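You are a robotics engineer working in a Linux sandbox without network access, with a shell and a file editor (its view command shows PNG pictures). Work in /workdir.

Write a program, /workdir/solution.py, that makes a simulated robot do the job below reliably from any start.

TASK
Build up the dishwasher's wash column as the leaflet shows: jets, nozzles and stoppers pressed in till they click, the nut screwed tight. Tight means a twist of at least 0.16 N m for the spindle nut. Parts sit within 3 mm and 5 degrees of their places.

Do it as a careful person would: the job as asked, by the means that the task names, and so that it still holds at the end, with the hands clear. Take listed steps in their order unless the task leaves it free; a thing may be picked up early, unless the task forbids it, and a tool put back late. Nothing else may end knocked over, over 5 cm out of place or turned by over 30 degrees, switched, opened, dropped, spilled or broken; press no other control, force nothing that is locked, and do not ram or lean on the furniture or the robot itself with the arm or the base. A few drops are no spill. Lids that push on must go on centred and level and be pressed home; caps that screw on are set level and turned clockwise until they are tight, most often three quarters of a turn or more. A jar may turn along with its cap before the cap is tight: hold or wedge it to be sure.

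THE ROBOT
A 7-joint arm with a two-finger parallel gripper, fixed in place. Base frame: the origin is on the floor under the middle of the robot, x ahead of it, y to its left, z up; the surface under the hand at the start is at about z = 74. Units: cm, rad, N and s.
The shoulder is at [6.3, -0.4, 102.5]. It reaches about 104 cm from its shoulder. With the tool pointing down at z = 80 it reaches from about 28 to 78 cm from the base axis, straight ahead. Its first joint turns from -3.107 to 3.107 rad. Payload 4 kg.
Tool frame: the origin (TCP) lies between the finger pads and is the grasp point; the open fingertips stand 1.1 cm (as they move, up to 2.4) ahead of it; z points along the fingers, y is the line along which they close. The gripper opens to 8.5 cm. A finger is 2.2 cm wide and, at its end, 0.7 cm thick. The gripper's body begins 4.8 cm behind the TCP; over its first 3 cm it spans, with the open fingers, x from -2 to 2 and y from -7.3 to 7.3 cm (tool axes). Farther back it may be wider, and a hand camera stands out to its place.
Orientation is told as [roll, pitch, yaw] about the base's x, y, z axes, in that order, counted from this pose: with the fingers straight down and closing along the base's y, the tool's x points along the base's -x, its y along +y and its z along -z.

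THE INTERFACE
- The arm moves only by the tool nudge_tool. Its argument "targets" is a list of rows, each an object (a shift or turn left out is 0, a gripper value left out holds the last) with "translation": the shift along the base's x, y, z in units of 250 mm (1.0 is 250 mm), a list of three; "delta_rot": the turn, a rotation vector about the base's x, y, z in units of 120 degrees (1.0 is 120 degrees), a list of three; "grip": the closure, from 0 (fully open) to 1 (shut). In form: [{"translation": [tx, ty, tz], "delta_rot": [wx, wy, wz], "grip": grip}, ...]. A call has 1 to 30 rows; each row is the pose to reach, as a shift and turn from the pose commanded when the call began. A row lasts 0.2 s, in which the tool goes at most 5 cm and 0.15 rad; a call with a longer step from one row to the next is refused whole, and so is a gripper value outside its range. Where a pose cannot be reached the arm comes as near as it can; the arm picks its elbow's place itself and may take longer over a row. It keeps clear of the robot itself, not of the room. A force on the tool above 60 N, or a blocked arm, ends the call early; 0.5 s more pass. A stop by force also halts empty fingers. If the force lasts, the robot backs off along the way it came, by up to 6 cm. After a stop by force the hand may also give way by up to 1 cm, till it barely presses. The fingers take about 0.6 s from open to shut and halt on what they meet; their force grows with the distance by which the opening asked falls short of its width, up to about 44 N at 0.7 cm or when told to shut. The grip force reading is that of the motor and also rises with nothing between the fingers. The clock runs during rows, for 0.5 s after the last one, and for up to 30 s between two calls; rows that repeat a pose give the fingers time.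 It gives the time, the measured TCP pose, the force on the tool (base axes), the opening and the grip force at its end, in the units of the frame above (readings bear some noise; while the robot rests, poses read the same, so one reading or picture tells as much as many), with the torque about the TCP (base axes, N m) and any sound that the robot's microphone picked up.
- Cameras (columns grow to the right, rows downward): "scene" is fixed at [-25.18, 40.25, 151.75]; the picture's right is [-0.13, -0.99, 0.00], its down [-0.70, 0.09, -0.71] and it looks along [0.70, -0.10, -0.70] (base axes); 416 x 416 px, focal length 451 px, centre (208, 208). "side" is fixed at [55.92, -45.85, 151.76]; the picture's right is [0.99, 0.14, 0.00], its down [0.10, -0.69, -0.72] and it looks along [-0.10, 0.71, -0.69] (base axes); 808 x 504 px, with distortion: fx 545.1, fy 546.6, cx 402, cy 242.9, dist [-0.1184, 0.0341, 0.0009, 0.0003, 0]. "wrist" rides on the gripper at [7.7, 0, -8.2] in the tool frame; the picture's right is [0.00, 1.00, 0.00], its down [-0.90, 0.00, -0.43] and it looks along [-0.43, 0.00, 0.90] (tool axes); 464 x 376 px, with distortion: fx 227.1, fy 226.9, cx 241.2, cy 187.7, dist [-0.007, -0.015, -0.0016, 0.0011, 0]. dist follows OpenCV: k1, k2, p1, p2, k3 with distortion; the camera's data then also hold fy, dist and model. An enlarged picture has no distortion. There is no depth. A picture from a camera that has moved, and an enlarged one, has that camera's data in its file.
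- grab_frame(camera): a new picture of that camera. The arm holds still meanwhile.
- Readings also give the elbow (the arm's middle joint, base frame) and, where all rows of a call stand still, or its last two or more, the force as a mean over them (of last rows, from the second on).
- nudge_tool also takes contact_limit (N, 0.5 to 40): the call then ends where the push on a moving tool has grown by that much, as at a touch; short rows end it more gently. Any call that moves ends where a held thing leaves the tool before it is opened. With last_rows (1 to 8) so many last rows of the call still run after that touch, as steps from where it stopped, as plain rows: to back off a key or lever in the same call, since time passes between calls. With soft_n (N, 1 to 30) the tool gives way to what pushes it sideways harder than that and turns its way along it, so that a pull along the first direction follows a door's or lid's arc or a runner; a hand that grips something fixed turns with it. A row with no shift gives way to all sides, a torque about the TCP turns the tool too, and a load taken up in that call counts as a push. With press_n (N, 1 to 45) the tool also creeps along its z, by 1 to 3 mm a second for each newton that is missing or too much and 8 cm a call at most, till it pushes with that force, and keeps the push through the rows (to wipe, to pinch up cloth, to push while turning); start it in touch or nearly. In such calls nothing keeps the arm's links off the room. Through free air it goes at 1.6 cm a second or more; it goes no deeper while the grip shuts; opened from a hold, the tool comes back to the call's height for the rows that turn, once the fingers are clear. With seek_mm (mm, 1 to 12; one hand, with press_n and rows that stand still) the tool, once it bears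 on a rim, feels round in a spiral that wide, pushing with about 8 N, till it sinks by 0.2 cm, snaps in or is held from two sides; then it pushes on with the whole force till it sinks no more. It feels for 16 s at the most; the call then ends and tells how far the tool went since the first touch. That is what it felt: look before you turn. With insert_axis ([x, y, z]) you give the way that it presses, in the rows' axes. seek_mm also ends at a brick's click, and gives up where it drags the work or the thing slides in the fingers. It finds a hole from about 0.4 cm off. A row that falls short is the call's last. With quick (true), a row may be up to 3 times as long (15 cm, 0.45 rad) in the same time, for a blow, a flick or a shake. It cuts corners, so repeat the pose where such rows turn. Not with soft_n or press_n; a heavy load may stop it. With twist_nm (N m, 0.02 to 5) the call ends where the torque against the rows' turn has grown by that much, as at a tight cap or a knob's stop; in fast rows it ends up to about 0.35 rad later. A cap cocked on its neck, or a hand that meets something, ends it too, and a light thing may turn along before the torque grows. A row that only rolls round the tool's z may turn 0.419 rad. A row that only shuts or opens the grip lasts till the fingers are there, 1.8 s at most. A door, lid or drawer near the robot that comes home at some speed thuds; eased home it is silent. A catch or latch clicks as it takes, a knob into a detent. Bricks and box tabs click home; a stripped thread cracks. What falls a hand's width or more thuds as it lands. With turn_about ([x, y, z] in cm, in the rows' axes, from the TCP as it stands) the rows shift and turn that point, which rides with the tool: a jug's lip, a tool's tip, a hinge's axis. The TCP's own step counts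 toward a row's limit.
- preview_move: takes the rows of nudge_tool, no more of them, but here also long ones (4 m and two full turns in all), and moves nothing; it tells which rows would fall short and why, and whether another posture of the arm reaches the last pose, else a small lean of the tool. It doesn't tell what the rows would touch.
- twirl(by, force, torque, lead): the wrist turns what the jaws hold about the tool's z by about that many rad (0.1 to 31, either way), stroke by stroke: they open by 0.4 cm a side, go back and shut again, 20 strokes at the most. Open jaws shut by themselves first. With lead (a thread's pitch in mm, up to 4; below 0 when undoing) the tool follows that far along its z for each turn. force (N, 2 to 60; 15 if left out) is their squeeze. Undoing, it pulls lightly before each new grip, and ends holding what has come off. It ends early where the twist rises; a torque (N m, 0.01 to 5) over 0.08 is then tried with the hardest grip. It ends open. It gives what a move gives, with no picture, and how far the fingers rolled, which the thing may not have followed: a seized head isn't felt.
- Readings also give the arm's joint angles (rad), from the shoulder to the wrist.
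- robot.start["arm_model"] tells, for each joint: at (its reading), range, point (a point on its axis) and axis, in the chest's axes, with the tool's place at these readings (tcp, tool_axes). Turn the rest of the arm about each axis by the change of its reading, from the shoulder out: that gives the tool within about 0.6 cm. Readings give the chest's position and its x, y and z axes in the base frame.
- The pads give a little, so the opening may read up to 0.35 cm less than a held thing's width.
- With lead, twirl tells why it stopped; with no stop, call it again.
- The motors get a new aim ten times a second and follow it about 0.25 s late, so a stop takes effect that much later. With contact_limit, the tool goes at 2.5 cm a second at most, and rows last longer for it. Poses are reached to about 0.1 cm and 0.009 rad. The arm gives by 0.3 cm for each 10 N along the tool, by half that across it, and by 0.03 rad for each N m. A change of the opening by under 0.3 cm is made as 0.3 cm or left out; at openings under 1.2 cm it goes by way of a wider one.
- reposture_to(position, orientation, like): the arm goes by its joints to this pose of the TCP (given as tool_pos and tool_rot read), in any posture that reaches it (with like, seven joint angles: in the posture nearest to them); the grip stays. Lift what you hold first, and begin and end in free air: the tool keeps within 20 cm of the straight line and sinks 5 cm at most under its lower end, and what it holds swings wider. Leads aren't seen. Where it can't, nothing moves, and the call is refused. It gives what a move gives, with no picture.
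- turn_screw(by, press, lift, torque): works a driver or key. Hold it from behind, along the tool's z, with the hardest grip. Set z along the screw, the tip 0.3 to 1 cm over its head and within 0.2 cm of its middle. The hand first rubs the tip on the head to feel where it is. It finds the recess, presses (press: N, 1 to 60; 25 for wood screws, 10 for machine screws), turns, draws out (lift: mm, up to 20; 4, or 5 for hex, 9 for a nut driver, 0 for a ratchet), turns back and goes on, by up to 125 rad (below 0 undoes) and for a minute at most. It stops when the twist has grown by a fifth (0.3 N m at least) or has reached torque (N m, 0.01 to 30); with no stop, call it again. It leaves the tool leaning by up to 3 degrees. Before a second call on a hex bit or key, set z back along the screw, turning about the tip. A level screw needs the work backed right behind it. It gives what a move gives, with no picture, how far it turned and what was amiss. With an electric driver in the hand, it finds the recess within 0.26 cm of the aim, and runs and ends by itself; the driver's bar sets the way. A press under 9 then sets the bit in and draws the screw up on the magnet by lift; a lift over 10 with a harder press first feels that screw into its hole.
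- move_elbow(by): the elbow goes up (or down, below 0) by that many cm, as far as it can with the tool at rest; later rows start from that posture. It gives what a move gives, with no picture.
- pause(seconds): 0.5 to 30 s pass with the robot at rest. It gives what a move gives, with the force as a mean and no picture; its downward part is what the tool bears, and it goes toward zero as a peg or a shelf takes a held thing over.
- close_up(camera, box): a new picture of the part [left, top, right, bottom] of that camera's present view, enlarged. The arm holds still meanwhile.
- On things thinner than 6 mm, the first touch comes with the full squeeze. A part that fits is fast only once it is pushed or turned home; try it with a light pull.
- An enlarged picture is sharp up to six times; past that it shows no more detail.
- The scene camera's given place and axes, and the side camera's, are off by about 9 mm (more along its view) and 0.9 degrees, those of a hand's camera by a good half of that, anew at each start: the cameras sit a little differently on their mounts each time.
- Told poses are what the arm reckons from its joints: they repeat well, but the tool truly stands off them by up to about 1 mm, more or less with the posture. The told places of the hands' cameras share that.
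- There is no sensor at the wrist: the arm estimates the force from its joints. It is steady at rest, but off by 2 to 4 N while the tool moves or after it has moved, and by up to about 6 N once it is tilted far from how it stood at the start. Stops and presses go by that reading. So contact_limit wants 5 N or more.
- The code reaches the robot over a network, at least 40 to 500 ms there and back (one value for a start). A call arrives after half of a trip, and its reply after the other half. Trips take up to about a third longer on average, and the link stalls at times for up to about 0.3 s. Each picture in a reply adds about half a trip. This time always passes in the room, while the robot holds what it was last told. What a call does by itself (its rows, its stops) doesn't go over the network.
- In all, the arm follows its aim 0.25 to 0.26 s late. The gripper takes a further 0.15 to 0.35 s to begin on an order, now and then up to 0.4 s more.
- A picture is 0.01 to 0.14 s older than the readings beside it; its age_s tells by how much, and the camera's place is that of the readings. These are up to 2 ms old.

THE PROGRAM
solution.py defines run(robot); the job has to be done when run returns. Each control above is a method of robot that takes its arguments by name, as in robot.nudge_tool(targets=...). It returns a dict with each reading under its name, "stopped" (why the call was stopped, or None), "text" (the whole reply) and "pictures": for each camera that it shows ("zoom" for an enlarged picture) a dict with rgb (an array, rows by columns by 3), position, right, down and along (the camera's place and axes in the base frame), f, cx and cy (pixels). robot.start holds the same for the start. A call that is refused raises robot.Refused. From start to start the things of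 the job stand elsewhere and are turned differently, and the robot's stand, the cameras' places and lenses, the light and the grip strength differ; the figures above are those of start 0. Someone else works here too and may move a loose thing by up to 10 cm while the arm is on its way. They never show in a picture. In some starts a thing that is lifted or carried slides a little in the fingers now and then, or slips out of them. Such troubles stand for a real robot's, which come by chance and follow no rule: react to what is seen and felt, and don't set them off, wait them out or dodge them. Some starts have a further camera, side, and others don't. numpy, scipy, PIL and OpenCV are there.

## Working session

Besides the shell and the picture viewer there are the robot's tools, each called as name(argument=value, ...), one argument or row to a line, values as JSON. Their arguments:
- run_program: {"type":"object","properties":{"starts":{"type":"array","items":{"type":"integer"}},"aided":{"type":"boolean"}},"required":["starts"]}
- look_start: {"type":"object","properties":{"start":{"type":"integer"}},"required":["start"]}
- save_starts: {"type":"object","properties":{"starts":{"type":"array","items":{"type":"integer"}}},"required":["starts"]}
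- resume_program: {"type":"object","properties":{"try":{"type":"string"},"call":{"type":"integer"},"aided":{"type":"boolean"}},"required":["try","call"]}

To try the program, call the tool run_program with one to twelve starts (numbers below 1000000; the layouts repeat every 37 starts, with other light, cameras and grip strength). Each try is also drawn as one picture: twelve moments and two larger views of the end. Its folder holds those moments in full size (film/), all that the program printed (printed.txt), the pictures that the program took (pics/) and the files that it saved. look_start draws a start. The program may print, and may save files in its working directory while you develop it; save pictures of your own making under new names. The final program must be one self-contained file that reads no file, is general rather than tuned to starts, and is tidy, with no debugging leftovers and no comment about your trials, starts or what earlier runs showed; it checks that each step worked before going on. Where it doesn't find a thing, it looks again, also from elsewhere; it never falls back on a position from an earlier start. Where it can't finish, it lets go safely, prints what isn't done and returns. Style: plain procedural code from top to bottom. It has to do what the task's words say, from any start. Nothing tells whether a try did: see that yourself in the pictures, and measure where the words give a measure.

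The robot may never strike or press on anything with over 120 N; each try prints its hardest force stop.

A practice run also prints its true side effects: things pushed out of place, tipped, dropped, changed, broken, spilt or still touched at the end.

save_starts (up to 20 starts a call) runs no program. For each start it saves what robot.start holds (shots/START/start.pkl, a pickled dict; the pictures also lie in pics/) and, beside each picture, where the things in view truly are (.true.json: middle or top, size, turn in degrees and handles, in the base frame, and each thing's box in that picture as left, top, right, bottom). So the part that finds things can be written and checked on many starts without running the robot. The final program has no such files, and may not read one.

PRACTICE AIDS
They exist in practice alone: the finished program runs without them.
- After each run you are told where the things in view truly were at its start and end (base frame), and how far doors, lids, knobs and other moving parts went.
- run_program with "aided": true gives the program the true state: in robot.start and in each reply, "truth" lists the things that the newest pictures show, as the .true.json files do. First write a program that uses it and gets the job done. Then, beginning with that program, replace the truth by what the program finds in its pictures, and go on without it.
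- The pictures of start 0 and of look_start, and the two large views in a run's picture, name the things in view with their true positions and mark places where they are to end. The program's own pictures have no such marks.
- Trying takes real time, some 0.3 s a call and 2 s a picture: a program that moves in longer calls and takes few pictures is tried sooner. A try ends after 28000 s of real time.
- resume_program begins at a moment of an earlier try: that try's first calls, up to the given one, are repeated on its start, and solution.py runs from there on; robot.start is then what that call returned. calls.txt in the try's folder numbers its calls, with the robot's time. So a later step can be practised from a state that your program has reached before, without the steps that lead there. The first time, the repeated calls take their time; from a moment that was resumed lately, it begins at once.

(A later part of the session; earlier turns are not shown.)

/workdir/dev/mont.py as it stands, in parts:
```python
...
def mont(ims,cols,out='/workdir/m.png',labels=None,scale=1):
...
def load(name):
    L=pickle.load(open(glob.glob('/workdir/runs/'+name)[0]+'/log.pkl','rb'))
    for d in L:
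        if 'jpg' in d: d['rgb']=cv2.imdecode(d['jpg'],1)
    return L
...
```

View /workdir/m1.png

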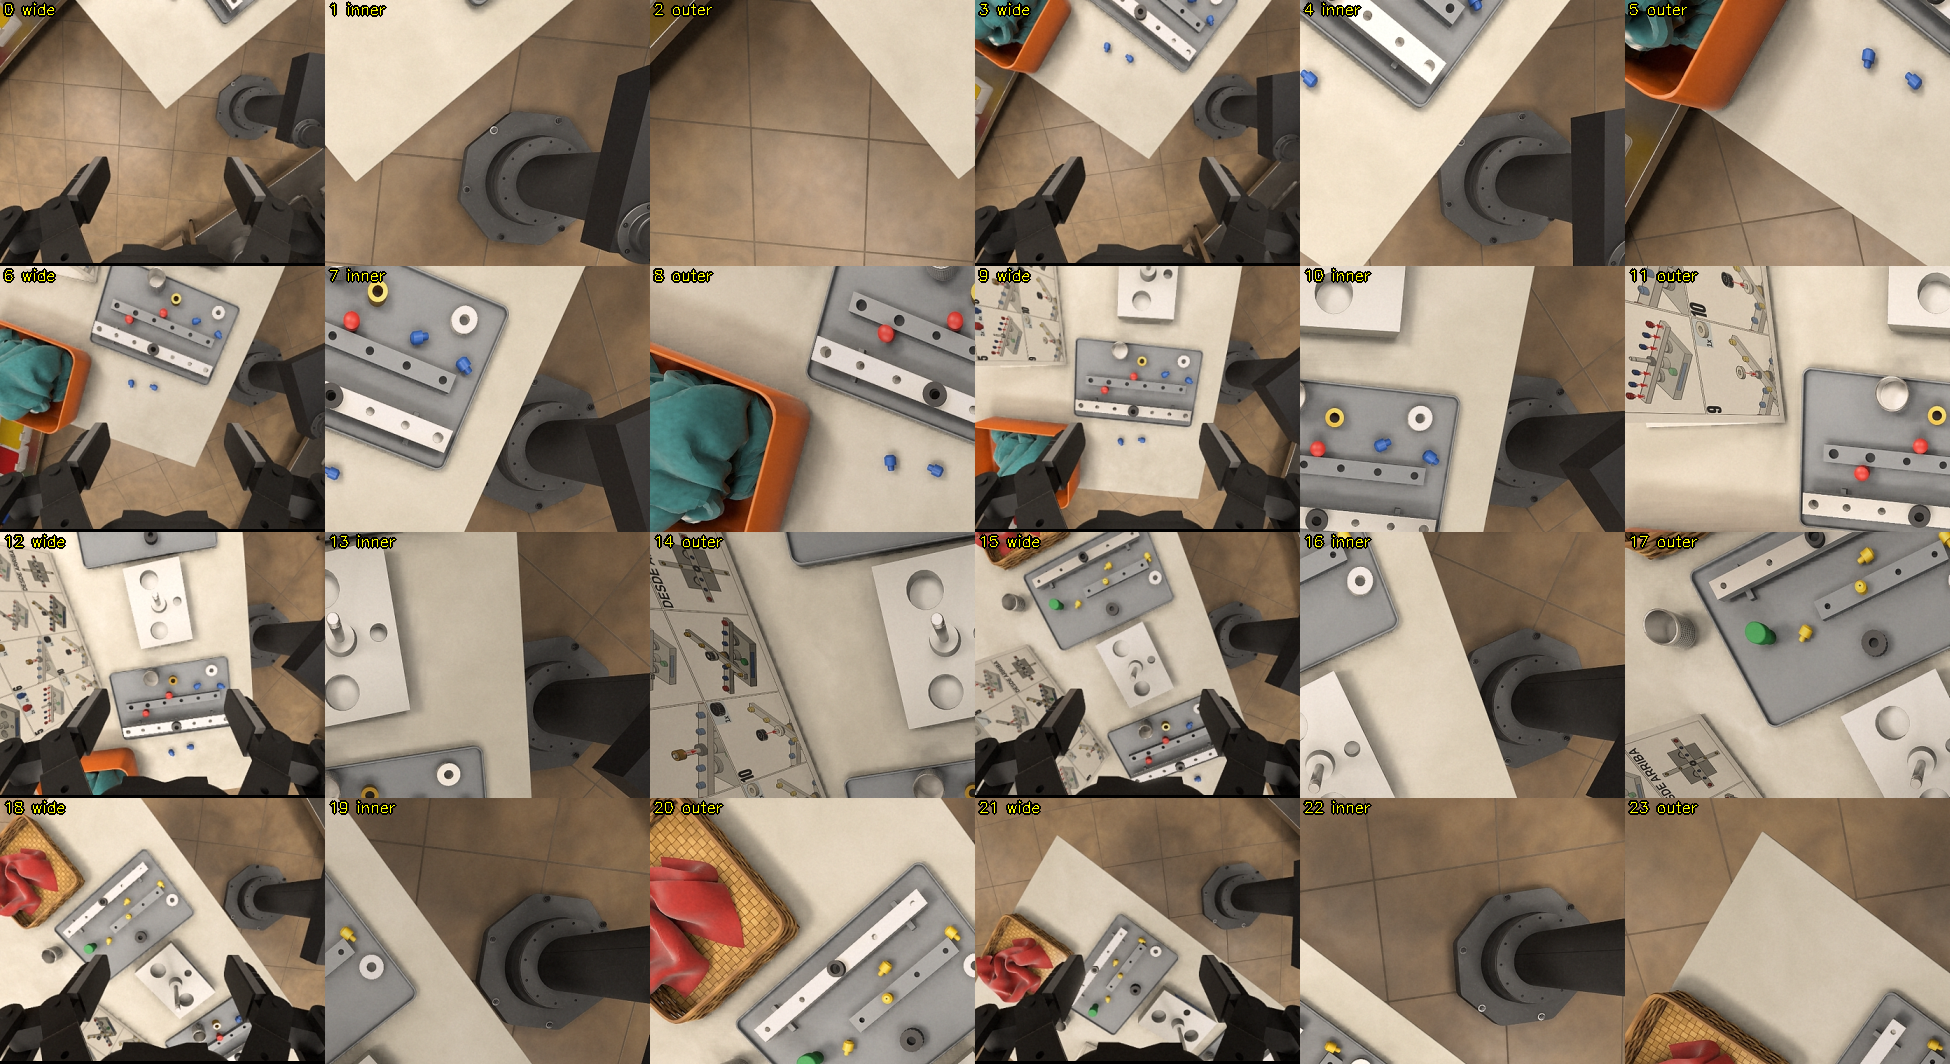

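View /workdir/m.png

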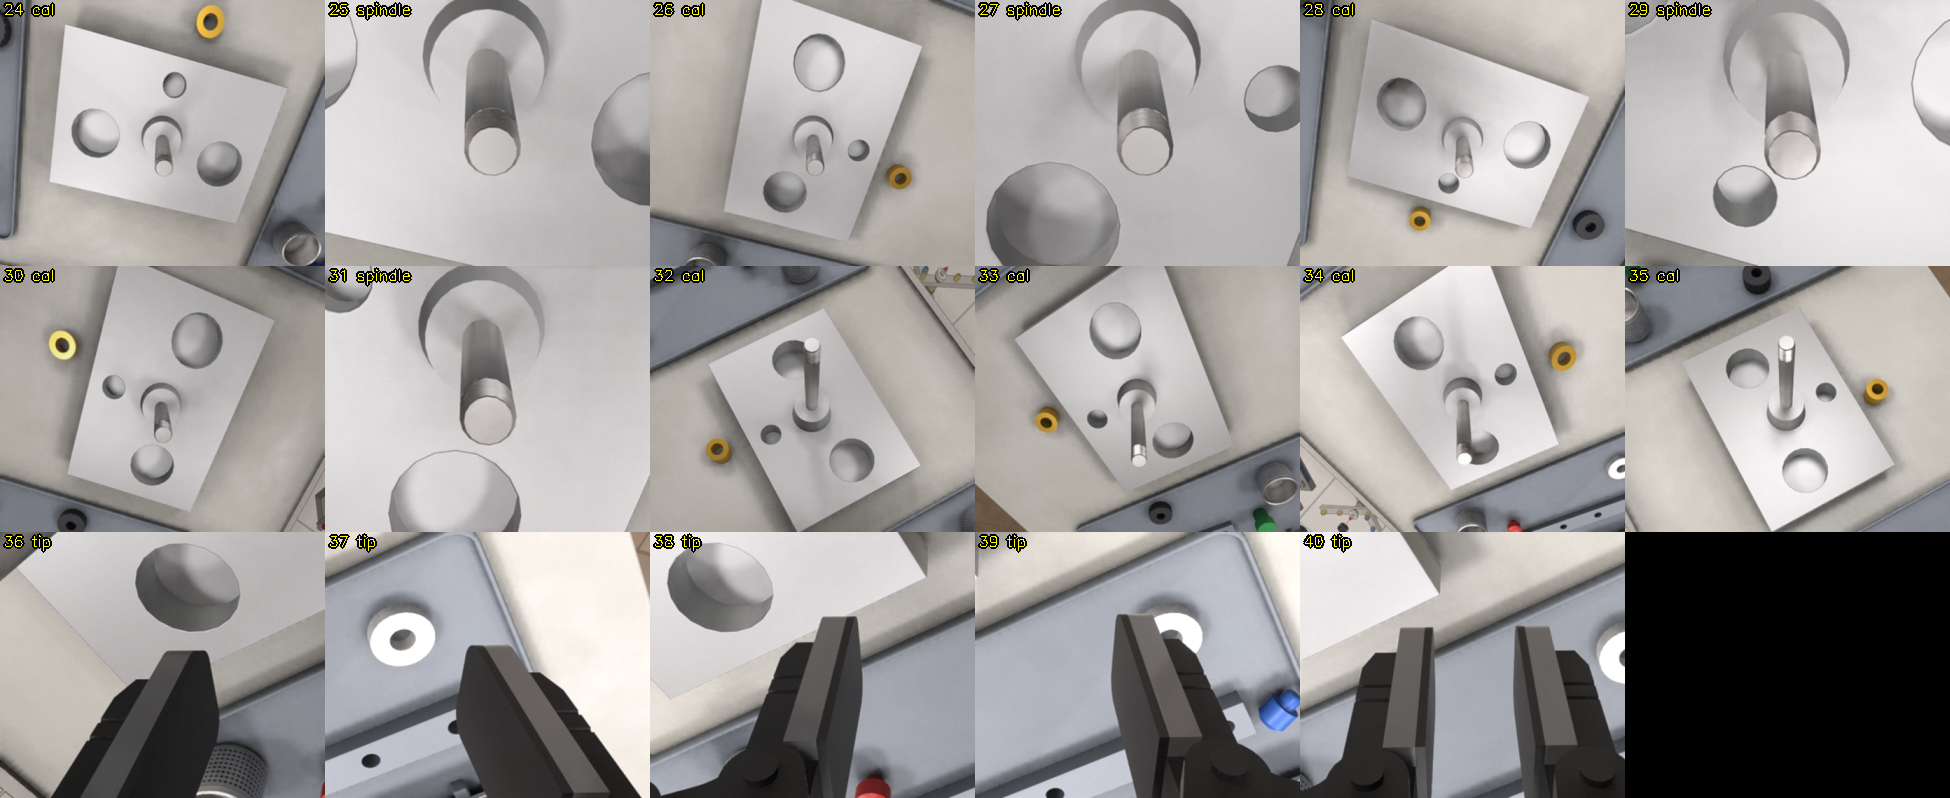

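```bash
cd /workdir/dev; cat > vis0.py <<'E'
import numpy as np, cv2, json, glob, re
from scipy.spatial.transform import Rotation as Rot
from scipy.optimize import least_squares
from mont import mont, load
def axes(v): return np.stack([v['right'],v['down'],v['along']],1)
def fixed(v,d):
    M=axes(v); u,_,w=np.linalg.svd(M); M=u@w
    M2=M@Rot.from_rotvec(d[3:]).as_matrix()
    return dict(v,position=v['position']+M@d[:3],right=M2[:,0],down=M2[:,1],along=M2[:,2])
def project(v,P):
    Q=(np.asarray(P,float)-v['position'])@axes(v)
    x,y=Q[...,0]/Q[...,2],Q[...,1]/Q[...,2]
    if 'dist' in v:
        k1,k2,p1,p2,k3=v['dist']; r=np.minimum(x*x+y*y,2.5); s=1+k1*r+k2*r*r+k3*r**3
        x,y=x*s+2*p1*x*y+p2*(r+2*x*x),y*s+p1*(r+2*y*y)+2*p2*x*y
    return np.stack([v['cx']+v['f']*x-0.5,v['cy']+v.get('fy',v['f'])*y-0.5],-1)
def sample(img,uv):
    uv=uv.astype(np.float32)
    return cv2.remap(img,uv[...,0],uv[...,1],cv2.INTER_LINEAR)
def ortho(v,c,yaw,half,ppc):
    a=np.arange(-half[0],half[0],1/ppc); b=np.arange(-half[1],half[1],1/ppc)
    A,B=np.meshgrid(a,-b)
    P=np.array(c)+A[...,None]*[np.cos(yaw),np.sin(yaw),0]+B[...,None]*[-np.sin(yaw),np.cos(yaw),0]
    return sample(v['rgb'],project(v,P))
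def truth(i):
    seen={}
    for f in glob.glob(f'/workdir/shots/{i}/pics/*.true.json'):
        for t in json.load(open(f))['things']: seen[(t['name'],tuple(t['centre']))]=t
    return list(seen.values())
def grid(im,ppc,step=1):
    im=im.copy(); h,w=im.shape[:2]
    for k in range(-40,41):
        for j in range(-40,41):
            x=int(w/2+k*ppc*step); y=int(h/2+j*ppc*step)
            if 0<=x<w and 0<=y<h: cv2.circle(im,(x,y),1 if k%5 or j%5 else 3,(255,0,0),-1)
    return im
E
python3 - <<'E'
from vis0 import *
L=load('004_start0'); t=[t for t in truth(0) if t['name']=='wash column'][0]
ims=[grid(ortho(d,t['centre'][:2]+[77],np.radians(t['yaw']),(12,9),30),30) for d in L if d['tag']=='cal'][:4]
mont(ims,2)
E
```

```text
(no output)
```

View /workdir/m.png

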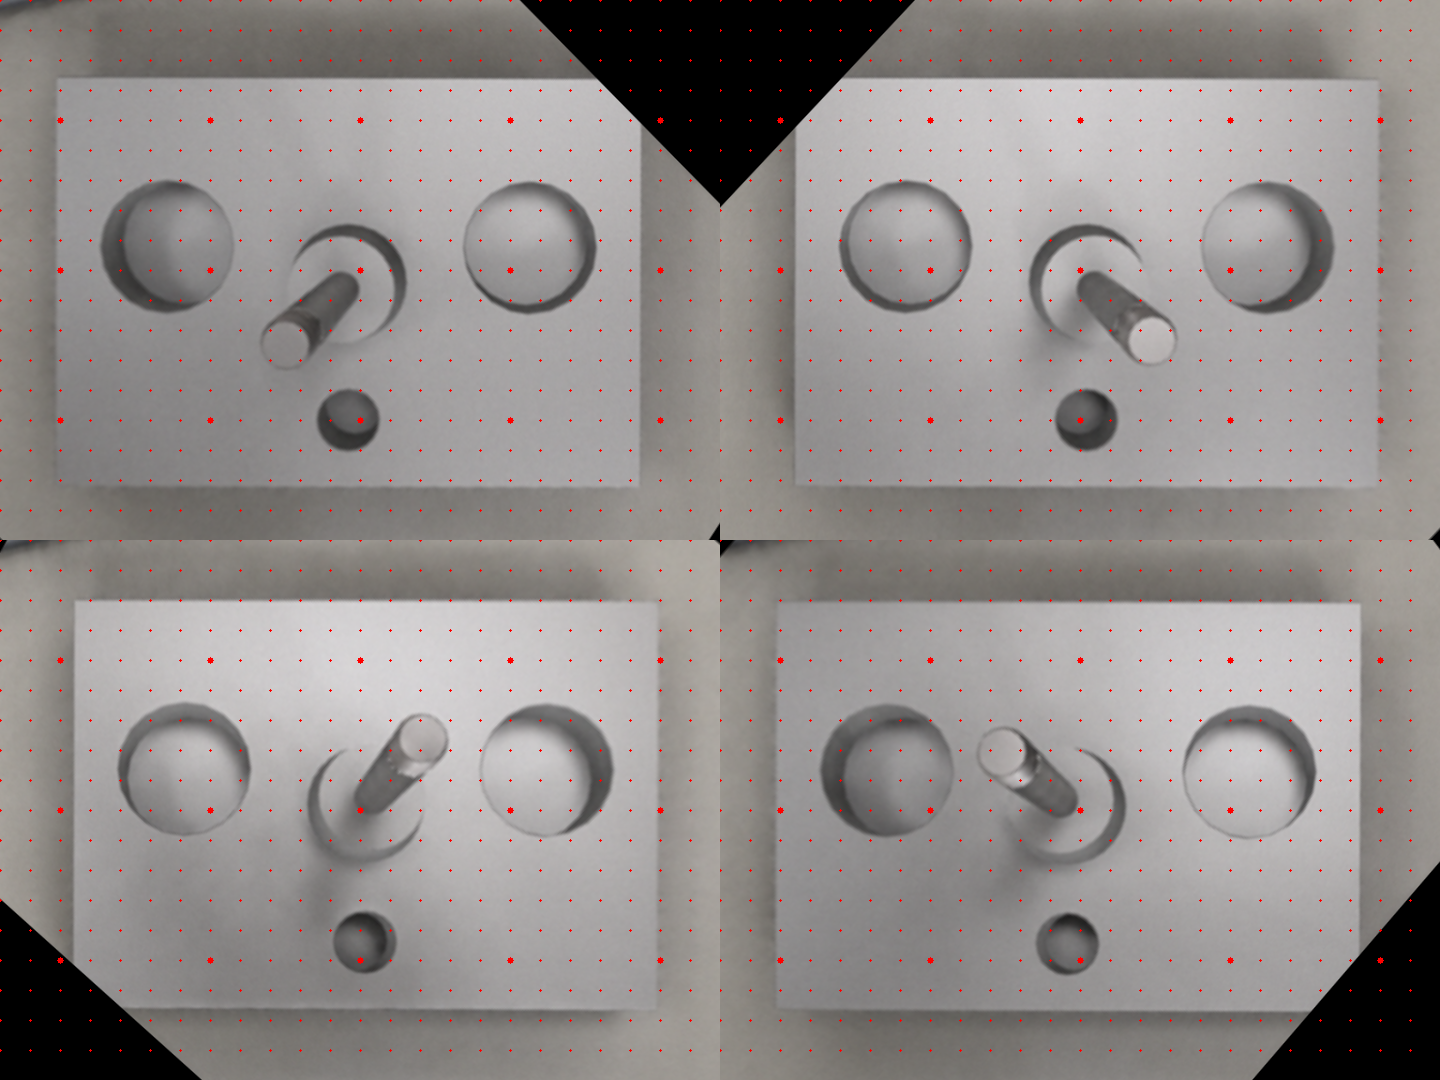

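```bash
cd /workdir/dev; cat >> vis0.py <<'E'
def circle(c,r,n=40,ax=None):
    a=(np.arange(n)+0.5)*2*np.pi/n
    e1,e2=(np.array([1.,0,0]),np.array([0,1.,0])) if ax is None else ax
    u=np.cos(a)[:,None]*e1+np.sin(a)[:,None]*e2; t=-np.sin(a)[:,None]*e1+np.cos(a)[:,None]*e2
    return np.hstack([np.array(c)+r*u,t])
def line(a,b,n):
    a,b=np.array(a,float),np.array(b,float); f=(np.arange(n)+0.5)/n
    return np.hstack([a+f[:,None]*(b-a),np.tile((b-a)/np.linalg.norm(b-a),(n,1))])
def rect(a,b,z,s=0.5):
    c=[(-a,-b,z),(a,-b,z),(a,b,z),(-a,b,z)]
    return np.vstack([line(c[i],c[(i+1)%4],max(3,int(2*(a,b)[i%2]/s))) for i in range(4)])
def placed(m,p,R): return np.hstack([m[:,:3]@R.T+p,m[:,3:]@R.T])
def Rz(a): return np.array([[np.cos(a),-np.sin(a),0],[np.sin(a),np.cos(a),0],[0,0,1]])
def normals(v,m):
    uv=project(v,m[:,:3]); t=project(v,m[:,:3]+0.01*m[:,3:])-uv
    t/=np.linalg.norm(t,axis=1,keepdims=True)+1e-12
    return uv,np.stack([t[:,1],-t[:,0]],1)
def smooth(v):
    if 'sm' not in v: v['sm']=cv2.GaussianBlur(v['rgb'].astype(np.float32),(0,0),1.0)
    return v['sm']
def snap(v,m,reach,shift=0):
    uv,n=normals(v,m); uv=uv+shift; k=int(np.ceil(reach))+1
    o=np.arange(-k-1,k+2); t=np.stack([-n[:,1],n[:,0]],1)
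    st=sum(sample(smooth(v),uv[:,None]+o[None,:,None]*n[:,None]+s*t[:,None]) for s in (-2,0,2))/3
    g=np.linalg.norm(st[:,2:]-st[:,:-2],axis=-1)/2; o=o[1:-1]
    pk=(g[:,1:-1]>=g[:,:-2])&(g[:,1:-1]>g[:,2:])
    sc=np.sqrt(g[:,1:-1])*pk*np.exp(-0.5*(o[1:-1]/reach)**2)
    i=sc.argmax(1)+1; j=np.arange(len(i))
    a,b,c=g[j,i-1],g[j,i],g[j,i+1]
    off=o[i]+np.clip(0.5*(a-c)/np.minimum(a-2*b+c,-1e-6),-.5,.5)
    H,W=v['rgb'].shape[:2]
    ok=(sc.max(1)>0)&(uv[:,0]>k+3)&(uv[:,0]<W-k-4)&(uv[:,1]>k+3)&(uv[:,1]<H-k-4)
    return uv+off[:,None]*n,n,ok*np.clip((b-1.0)/4,0,1)
def bestshift(v,m,reach):
    uv,n=normals(v,m); im=cv2.GaussianBlur(smooth(v),(0,0),1.2)
    gx,gy=cv2.Sobel(im,cv2.CV_32F,1,0)/8,cv2.Sobel(im,cv2.CV_32F,0,1)/8
    o=np.arange(-reach,reach+1); d=np.stack(np.meshgrid(o,o),-1).reshape(-1,2)
    q=uv[None]+d[:,None]
    g=np.linalg.norm(sample(gx,q)*n[None,:,:1]+sample(gy,q)*n[None,:,1:],axis=-1)
    return d[(g/(g+4)).sum(1).argmax()]
def draw(v,m,s=2):
    im=cv2.resize(v['rgb'],None,fx=s,fy=s,interpolation=cv2.INTER_CUBIC)
    for u in project(v,m[:,:3]): cv2.circle(im,tuple(int(round(x)) for x in ((u+0.5)*s-0.5)*16),16,(255,0,255),-1,cv2.LINE_AA,4)
    return im
E
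cat > cal1.py <<'E'
from vis0 import *
import sys
np.set_printoptions(precision=3,suppress=True,linewidth=170)
def model(g):
    return np.vstack([rect(10,7,0),circle([g[0],g[1],0],g[2]),circle([-g[0],g[1],0],g[2]),circle([0,g[3],0],g[4],24),circle([0,0,g[5]],g[6],24),circle([0,0,0],g[7],24),circle([0,0,g[8]],g[9],24)])
for s in [0,3,4,6,12,19]:
    L=load(f'004_start{s}'); t=[t for t in truth(s) if t['name']=='wash column'][0]
    V=[d for d in L if d['tag'] in('cal',)]
    V2=[d for d in L if d['tag'] in('spindle',)]
    x=np.r_[t['centre'][:2],76.4,np.radians(t['yaw']),np.zeros(6),6.2,1.25,2.27,-4.7,1.06,11.9,0.5,2.0,2.4,1.6]
    def M(x): return placed(model(x[10:]),x[:3],Rz(x[3]))
    for it,reach in enumerate([4,4,3,2,2,2]):
        if it==3: V=V+V2
        obs=[]
        for v in V:
            smooth(v); w=fixed(v,x[4:10]); m=M(x)
            obs.append(snap(w,m,reach*(2 if v['tag']!='cal' else 1),bestshift(w,m[:240],22) if it==0 else 0))
            if it==0: obs[-1][2][240:]=0
        def res(x):
            m=M(x); return np.concatenate([((project(fixed(v,x[4:10]),m[:,:3])-q)*n).sum(1)*w*(1 if v['tag']=='cal' else .5) for v,(q,n,w) in zip(V,obs)]+[(x[10:]-x0[10:])*1])
        x0=x.copy(); r=least_squares(res,x,loss='cauchy',f_scale=0.5,x_scale='jac'); x=r.x
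    print(s,'pose',x[:3]-np.r_[t['centre'][:2],0],np.degrees(x[3])-t['yaw'],'d',x[4:7],np.degrees(x[7:10]),'\n   g',x[10:],'med',np.median(np.abs(r.fun[r.fun!=0])))
    np.save(f'cal{s}.npy',x)
    if s==0: mont([draw(fixed(v,x[4:10]),M(x)) for v in (V[0],V[4],V[5],V[8])],2)
E
time python3 cal1.py
```

```text
0 pose [ 0.021  0.155 76.964] 0.30265912113137006 d [-0.121 -0.042 -0.983] [ 0.179  0.327 -0.372] 
   g [ 6.203  1.196  2.274 -4.726  1.069 11.392  0.492  1.991  2.049  1.701] med 0.18977869729263974
3 pose [-0.056 -0.059 77.026] -0.8412590956218224 d [-0.069 -0.26   0.026] [0.17  0.188 0.493] 
   g [ 6.217  1.201  2.272 -4.705  1.074 11.379  0.515  2.     2.026  1.7  ] med 0.2618409055686718
4 pose [-0.058 -0.074 76.945] -0.7936408565039557 d [ 0.14   0.028 -0.281] [ 0.103 -0.599  0.561] 
   g [ 6.213  1.196  2.274 -4.714  1.07  11.367  0.496  2.     2.024  1.699] med 0.2992318551422185
6 pose [ 0.059 -0.066 77.043] -0.6304704974301458 d [-0.315  0.624  0.2  ] [0.159 0.054 0.503] 
   g [ 6.224  1.201  2.278 -4.712  1.083 11.41   0.494  1.997  2.054  1.7  ] med 0.25600902424485605
12 pose [-0.071 -0.035 76.977] 0.5322770958707039 d [ 0.155  0.5   -0.089] [ 0.515 -0.093 -0.224] 
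   g [ 6.215  1.208  2.279 -4.704  1.083 11.386  0.49   1.997  2.069  1.698] med 0.2690619784715651
19 pose [-0.032  0.056 77.055] 0.7435932468472259 d [-0.347 -0.177 -0.94 ] [ 0.14   0.998 -0.116] 
   g [ 6.209  1.201  2.273 -4.703  1.071 11.424  0.507  1.991  2.031  1.698] med 0.2347028709448414
real	0m8.805s
user	0m15.121s
sys	0m0.387s
```

View /workdir/m.png

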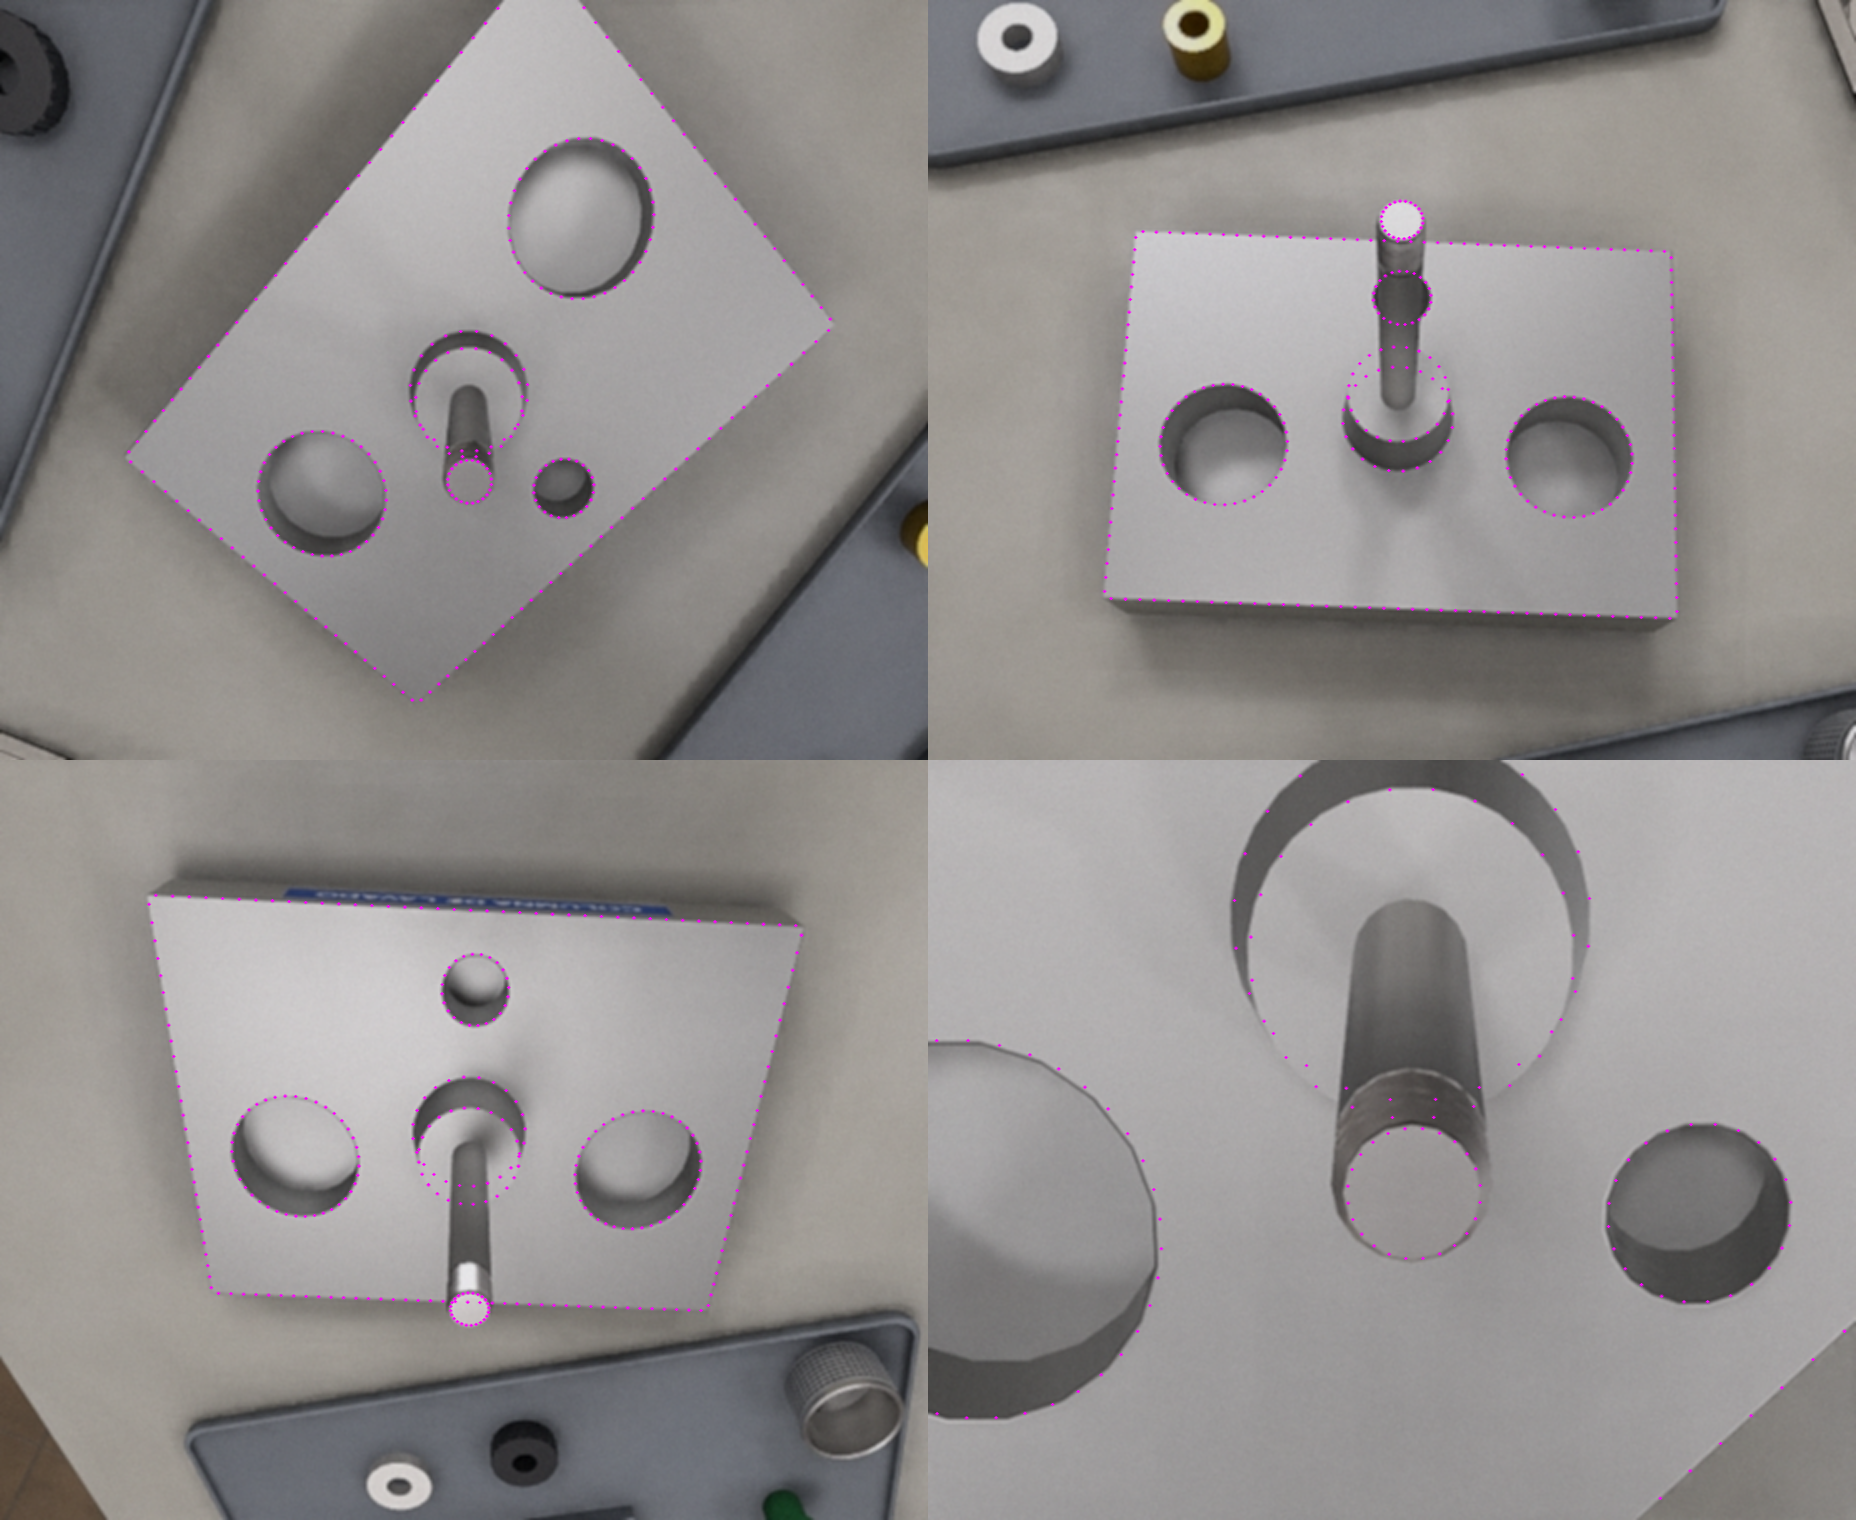

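```bash
cd /workdir/dev; cat > cal2.py <<'E'
from vis0 import *
np.set_printoptions(precision=3,suppress=True,linewidth=170)
ims=[];lab=[]
for s in [0,3,4,6,12,19]:
    L=load(f'004_start{s}'); x=np.load(f'cal{s}.npy')
    V=[d for d in L if d['tag']=='tip']
    for k,(v,yc) in enumerate([(V[0],-4.5),(V[1],4.5),(V[2],-2.4),(V[3],2.4),(V[4],-1.1),(V[4],1.1)]):
        w=fixed(v,x[4:10]); ppc=100
        A,B=np.meshgrid(np.arange(-1,1,1/ppc),np.arange(3,0,-1/ppc))
        P=v['p']+np.stack([A*0+1.1,A+yc,B],-1)@v['R'].T
        im=sample(v['rgb'],project(w,P)); g=im.astype(float).mean(2)
        # top edge of pad, in column of pad centre
        c=int(100+np.sign(yc)*(v['width']/2+0.4)*100-yc*100)
        col=cv2.GaussianBlur(g,(0,0),1.5)[:,c-8:c+8].mean(1); dd=np.diff(col); e=20+dd[20:].argmin()
        row=cv2.GaussianBlur(g,(0,0),1.5)[e+20:e+30].mean(0); dr=np.diff(row)
        a,b=dr.argmin(),dr.argmax()
        print(s,k,'w %.2f'%v['width'],'tip z %.2f'%(3-(e+.5)/ppc),'y %.2f %.2f'%((a+.5)/ppc-1+yc,(b+.5)/ppc-1+yc),end=' | ')
        if k%2: print()
        ims.append(grid(im,100,0.5)); lab.append(f'{s} {yc}')
mont(ims,12,labels=lab,scale=0.8)
E
python3 cal2.py
```

```text
0 0 w 8.50 tip z 0.62 y -4.95 -4.05 | 0 1 w 8.50 tip z 0.62 y 3.94 4.83 | 
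0 2 w 4.33 tip z 1.71 y -2.83 -2.08 | 0 3 w 4.33 tip z 1.71 y 1.98 2.75 | 
0 4 w 1.72 tip z 1.91 y -1.56 -0.88 | 0 5 w 1.72 tip z 1.90 y 0.76 1.46 | 
3 0 w 8.53 tip z 0.81 y -5.06 -4.14 | 3 1 w 8.53 tip z 0.67 y 3.98 4.92 | 
3 2 w 4.25 tip z 1.89 y -2.90 -2.12 | 3 3 w 4.25 tip z 1.79 y 1.94 2.75 | 
3 4 w 1.64 tip z 2.06 y -1.58 -0.92 | 3 5 w 1.64 tip z 2.63 y 0.61 1.25 | 
4 0 w 8.51 tip z 0.75 y -4.94 -4.00 | 4 1 w 8.51 tip z 0.65 y 4.06 4.47 | 
4 2 w 4.25 tip z 1.84 y -3.04 -1.99 | 4 3 w 4.25 tip z 1.78 y 2.08 2.84 | 
4 4 w 1.65 tip z 2.04 y -1.46 -0.75 | 4 5 w 1.65 tip z 2.02 y 0.85 1.55 | 
6 0 w 8.53 tip z 0.77 y -5.13 -4.21 | 6 1 w 8.53 tip z 0.56 y 3.84 4.30 | 
6 2 w 4.29 tip z 1.84 y -2.96 -2.18 | 6 3 w 4.29 tip z 1.73 y 1.88 2.69 | 
6 4 w 1.68 tip z 2.00 y -1.62 -0.94 | 6 5 w 1.68 tip z 1.96 y 0.67 1.40 | 
12 0 w 8.53 tip z 0.65 y -4.84 -3.92 | 12 1 w 8.53 tip z 0.65 y 4.12 5.04 | 
12 2 w 4.24 tip z 1.76 y -2.71 -1.92 | 12 3 w 4.24 tip z 1.75 y 2.12 2.90 | 
12 4 w 1.64 tip z 1.97 y -1.41 -0.69 | 12 5 w 1.64 tip z 1.97 y 0.89 1.59 | 
19 0 w 8.51 tip z 0.50 y -4.80 -3.94 | 19 1 w 8.51 tip z 0.67 y 4.04 4.46 | 
19 2 w 4.32 tip z 1.62 y -2.75 -2.00 | 19 3 w 4.32 tip z 1.70 y 2.05 2.84 | 
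19 4 w 1.73 tip z 1.85 y -1.47 -0.80 | 19 5 w 1.73 tip z 1.88 y 0.84 1.56 | 
```

View /workdir/m.png

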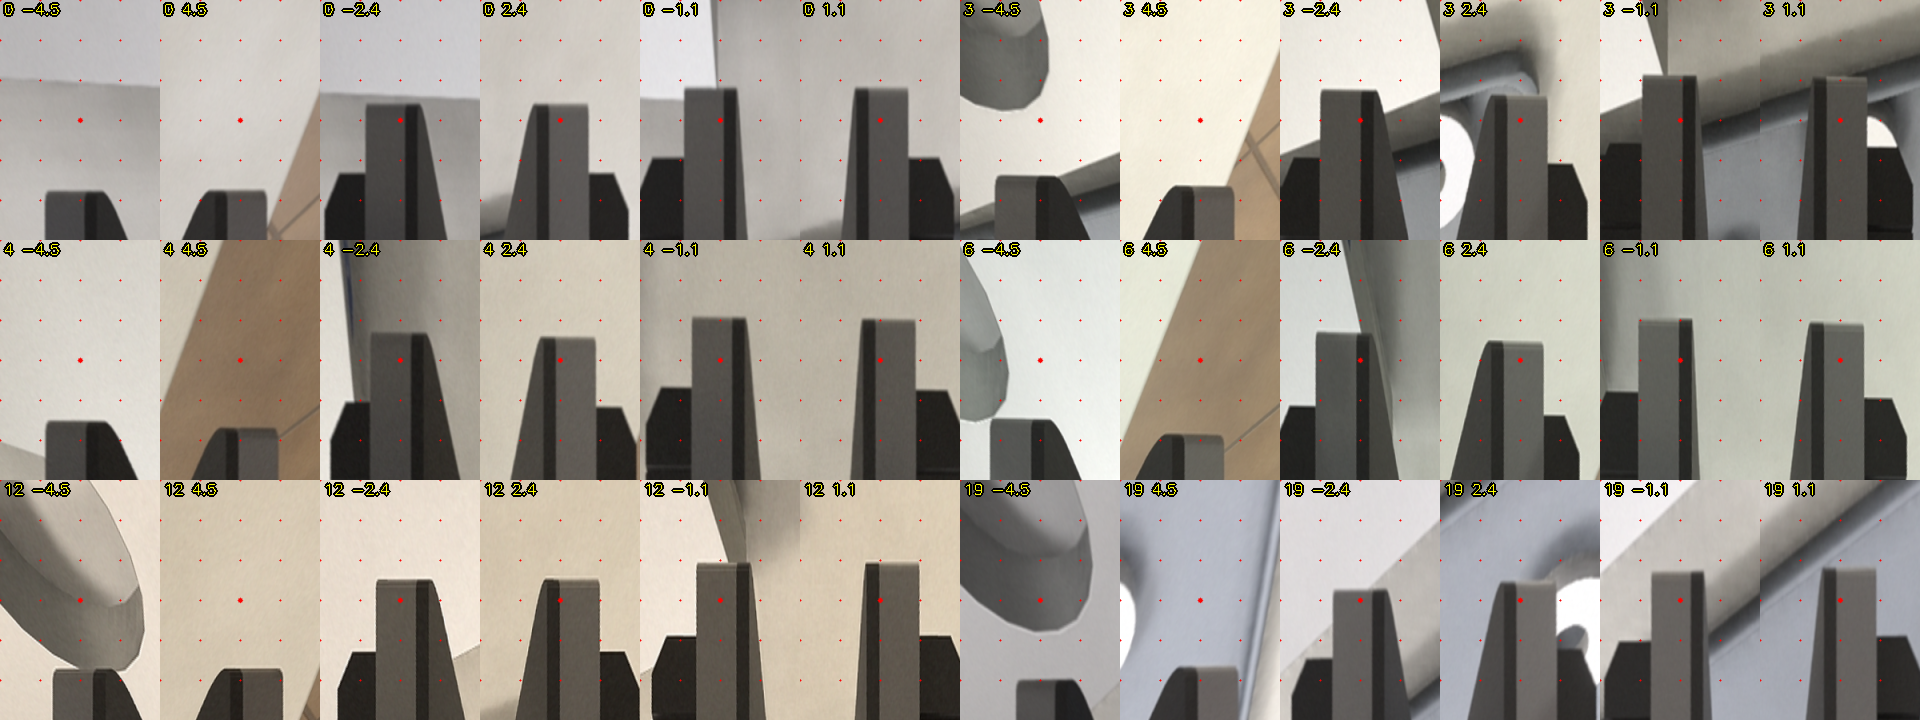

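```bash
cd /workdir/dev; cat > geo1.py <<'E'
from vis0 import *
L=load('003_start0'); x=np.load('cal0.npy')
def g(im,ppc,st=0.5):
    return grid(im,ppc,st)
ims=[]
for i,c,yaw in [(15,[19.1,35.5,75.2],27),(25,[63.4,0,75.1],143),(13,[27.6,44.6,76.8],-45),(17,[36.3,49.1,76.3],0),(19,[25.4,33.2,75.2],0),(21,[31.7,37.2,76.0],0)]:
    v=fixed(L[i],x[4:10])
    ims.append(g(ortho(v,c,np.radians(yaw),(1.8,1.8),150),150))
mont(ims,3,'/workdir/m1.png')
L=load('004_start0')
V=[fixed(d,x[4:10]) for d in L if d['tag'] in('inner','outer')]
def best(c):
    sc=[np.linalg.norm(project(v,c)-[232,190]) for v in V]; return V[int(np.argmin(sc))]
ims=[]
for c,yaw in [([24.4,51.3,76.8],45),([78.0,14.7,76.4],-142)]:
    ims.append(grid(ortho(best(c),c,np.radians(yaw),(18,3),50),50))
mont(ims,1)
E
python3 geo1.py
```

```text
(no output)
```

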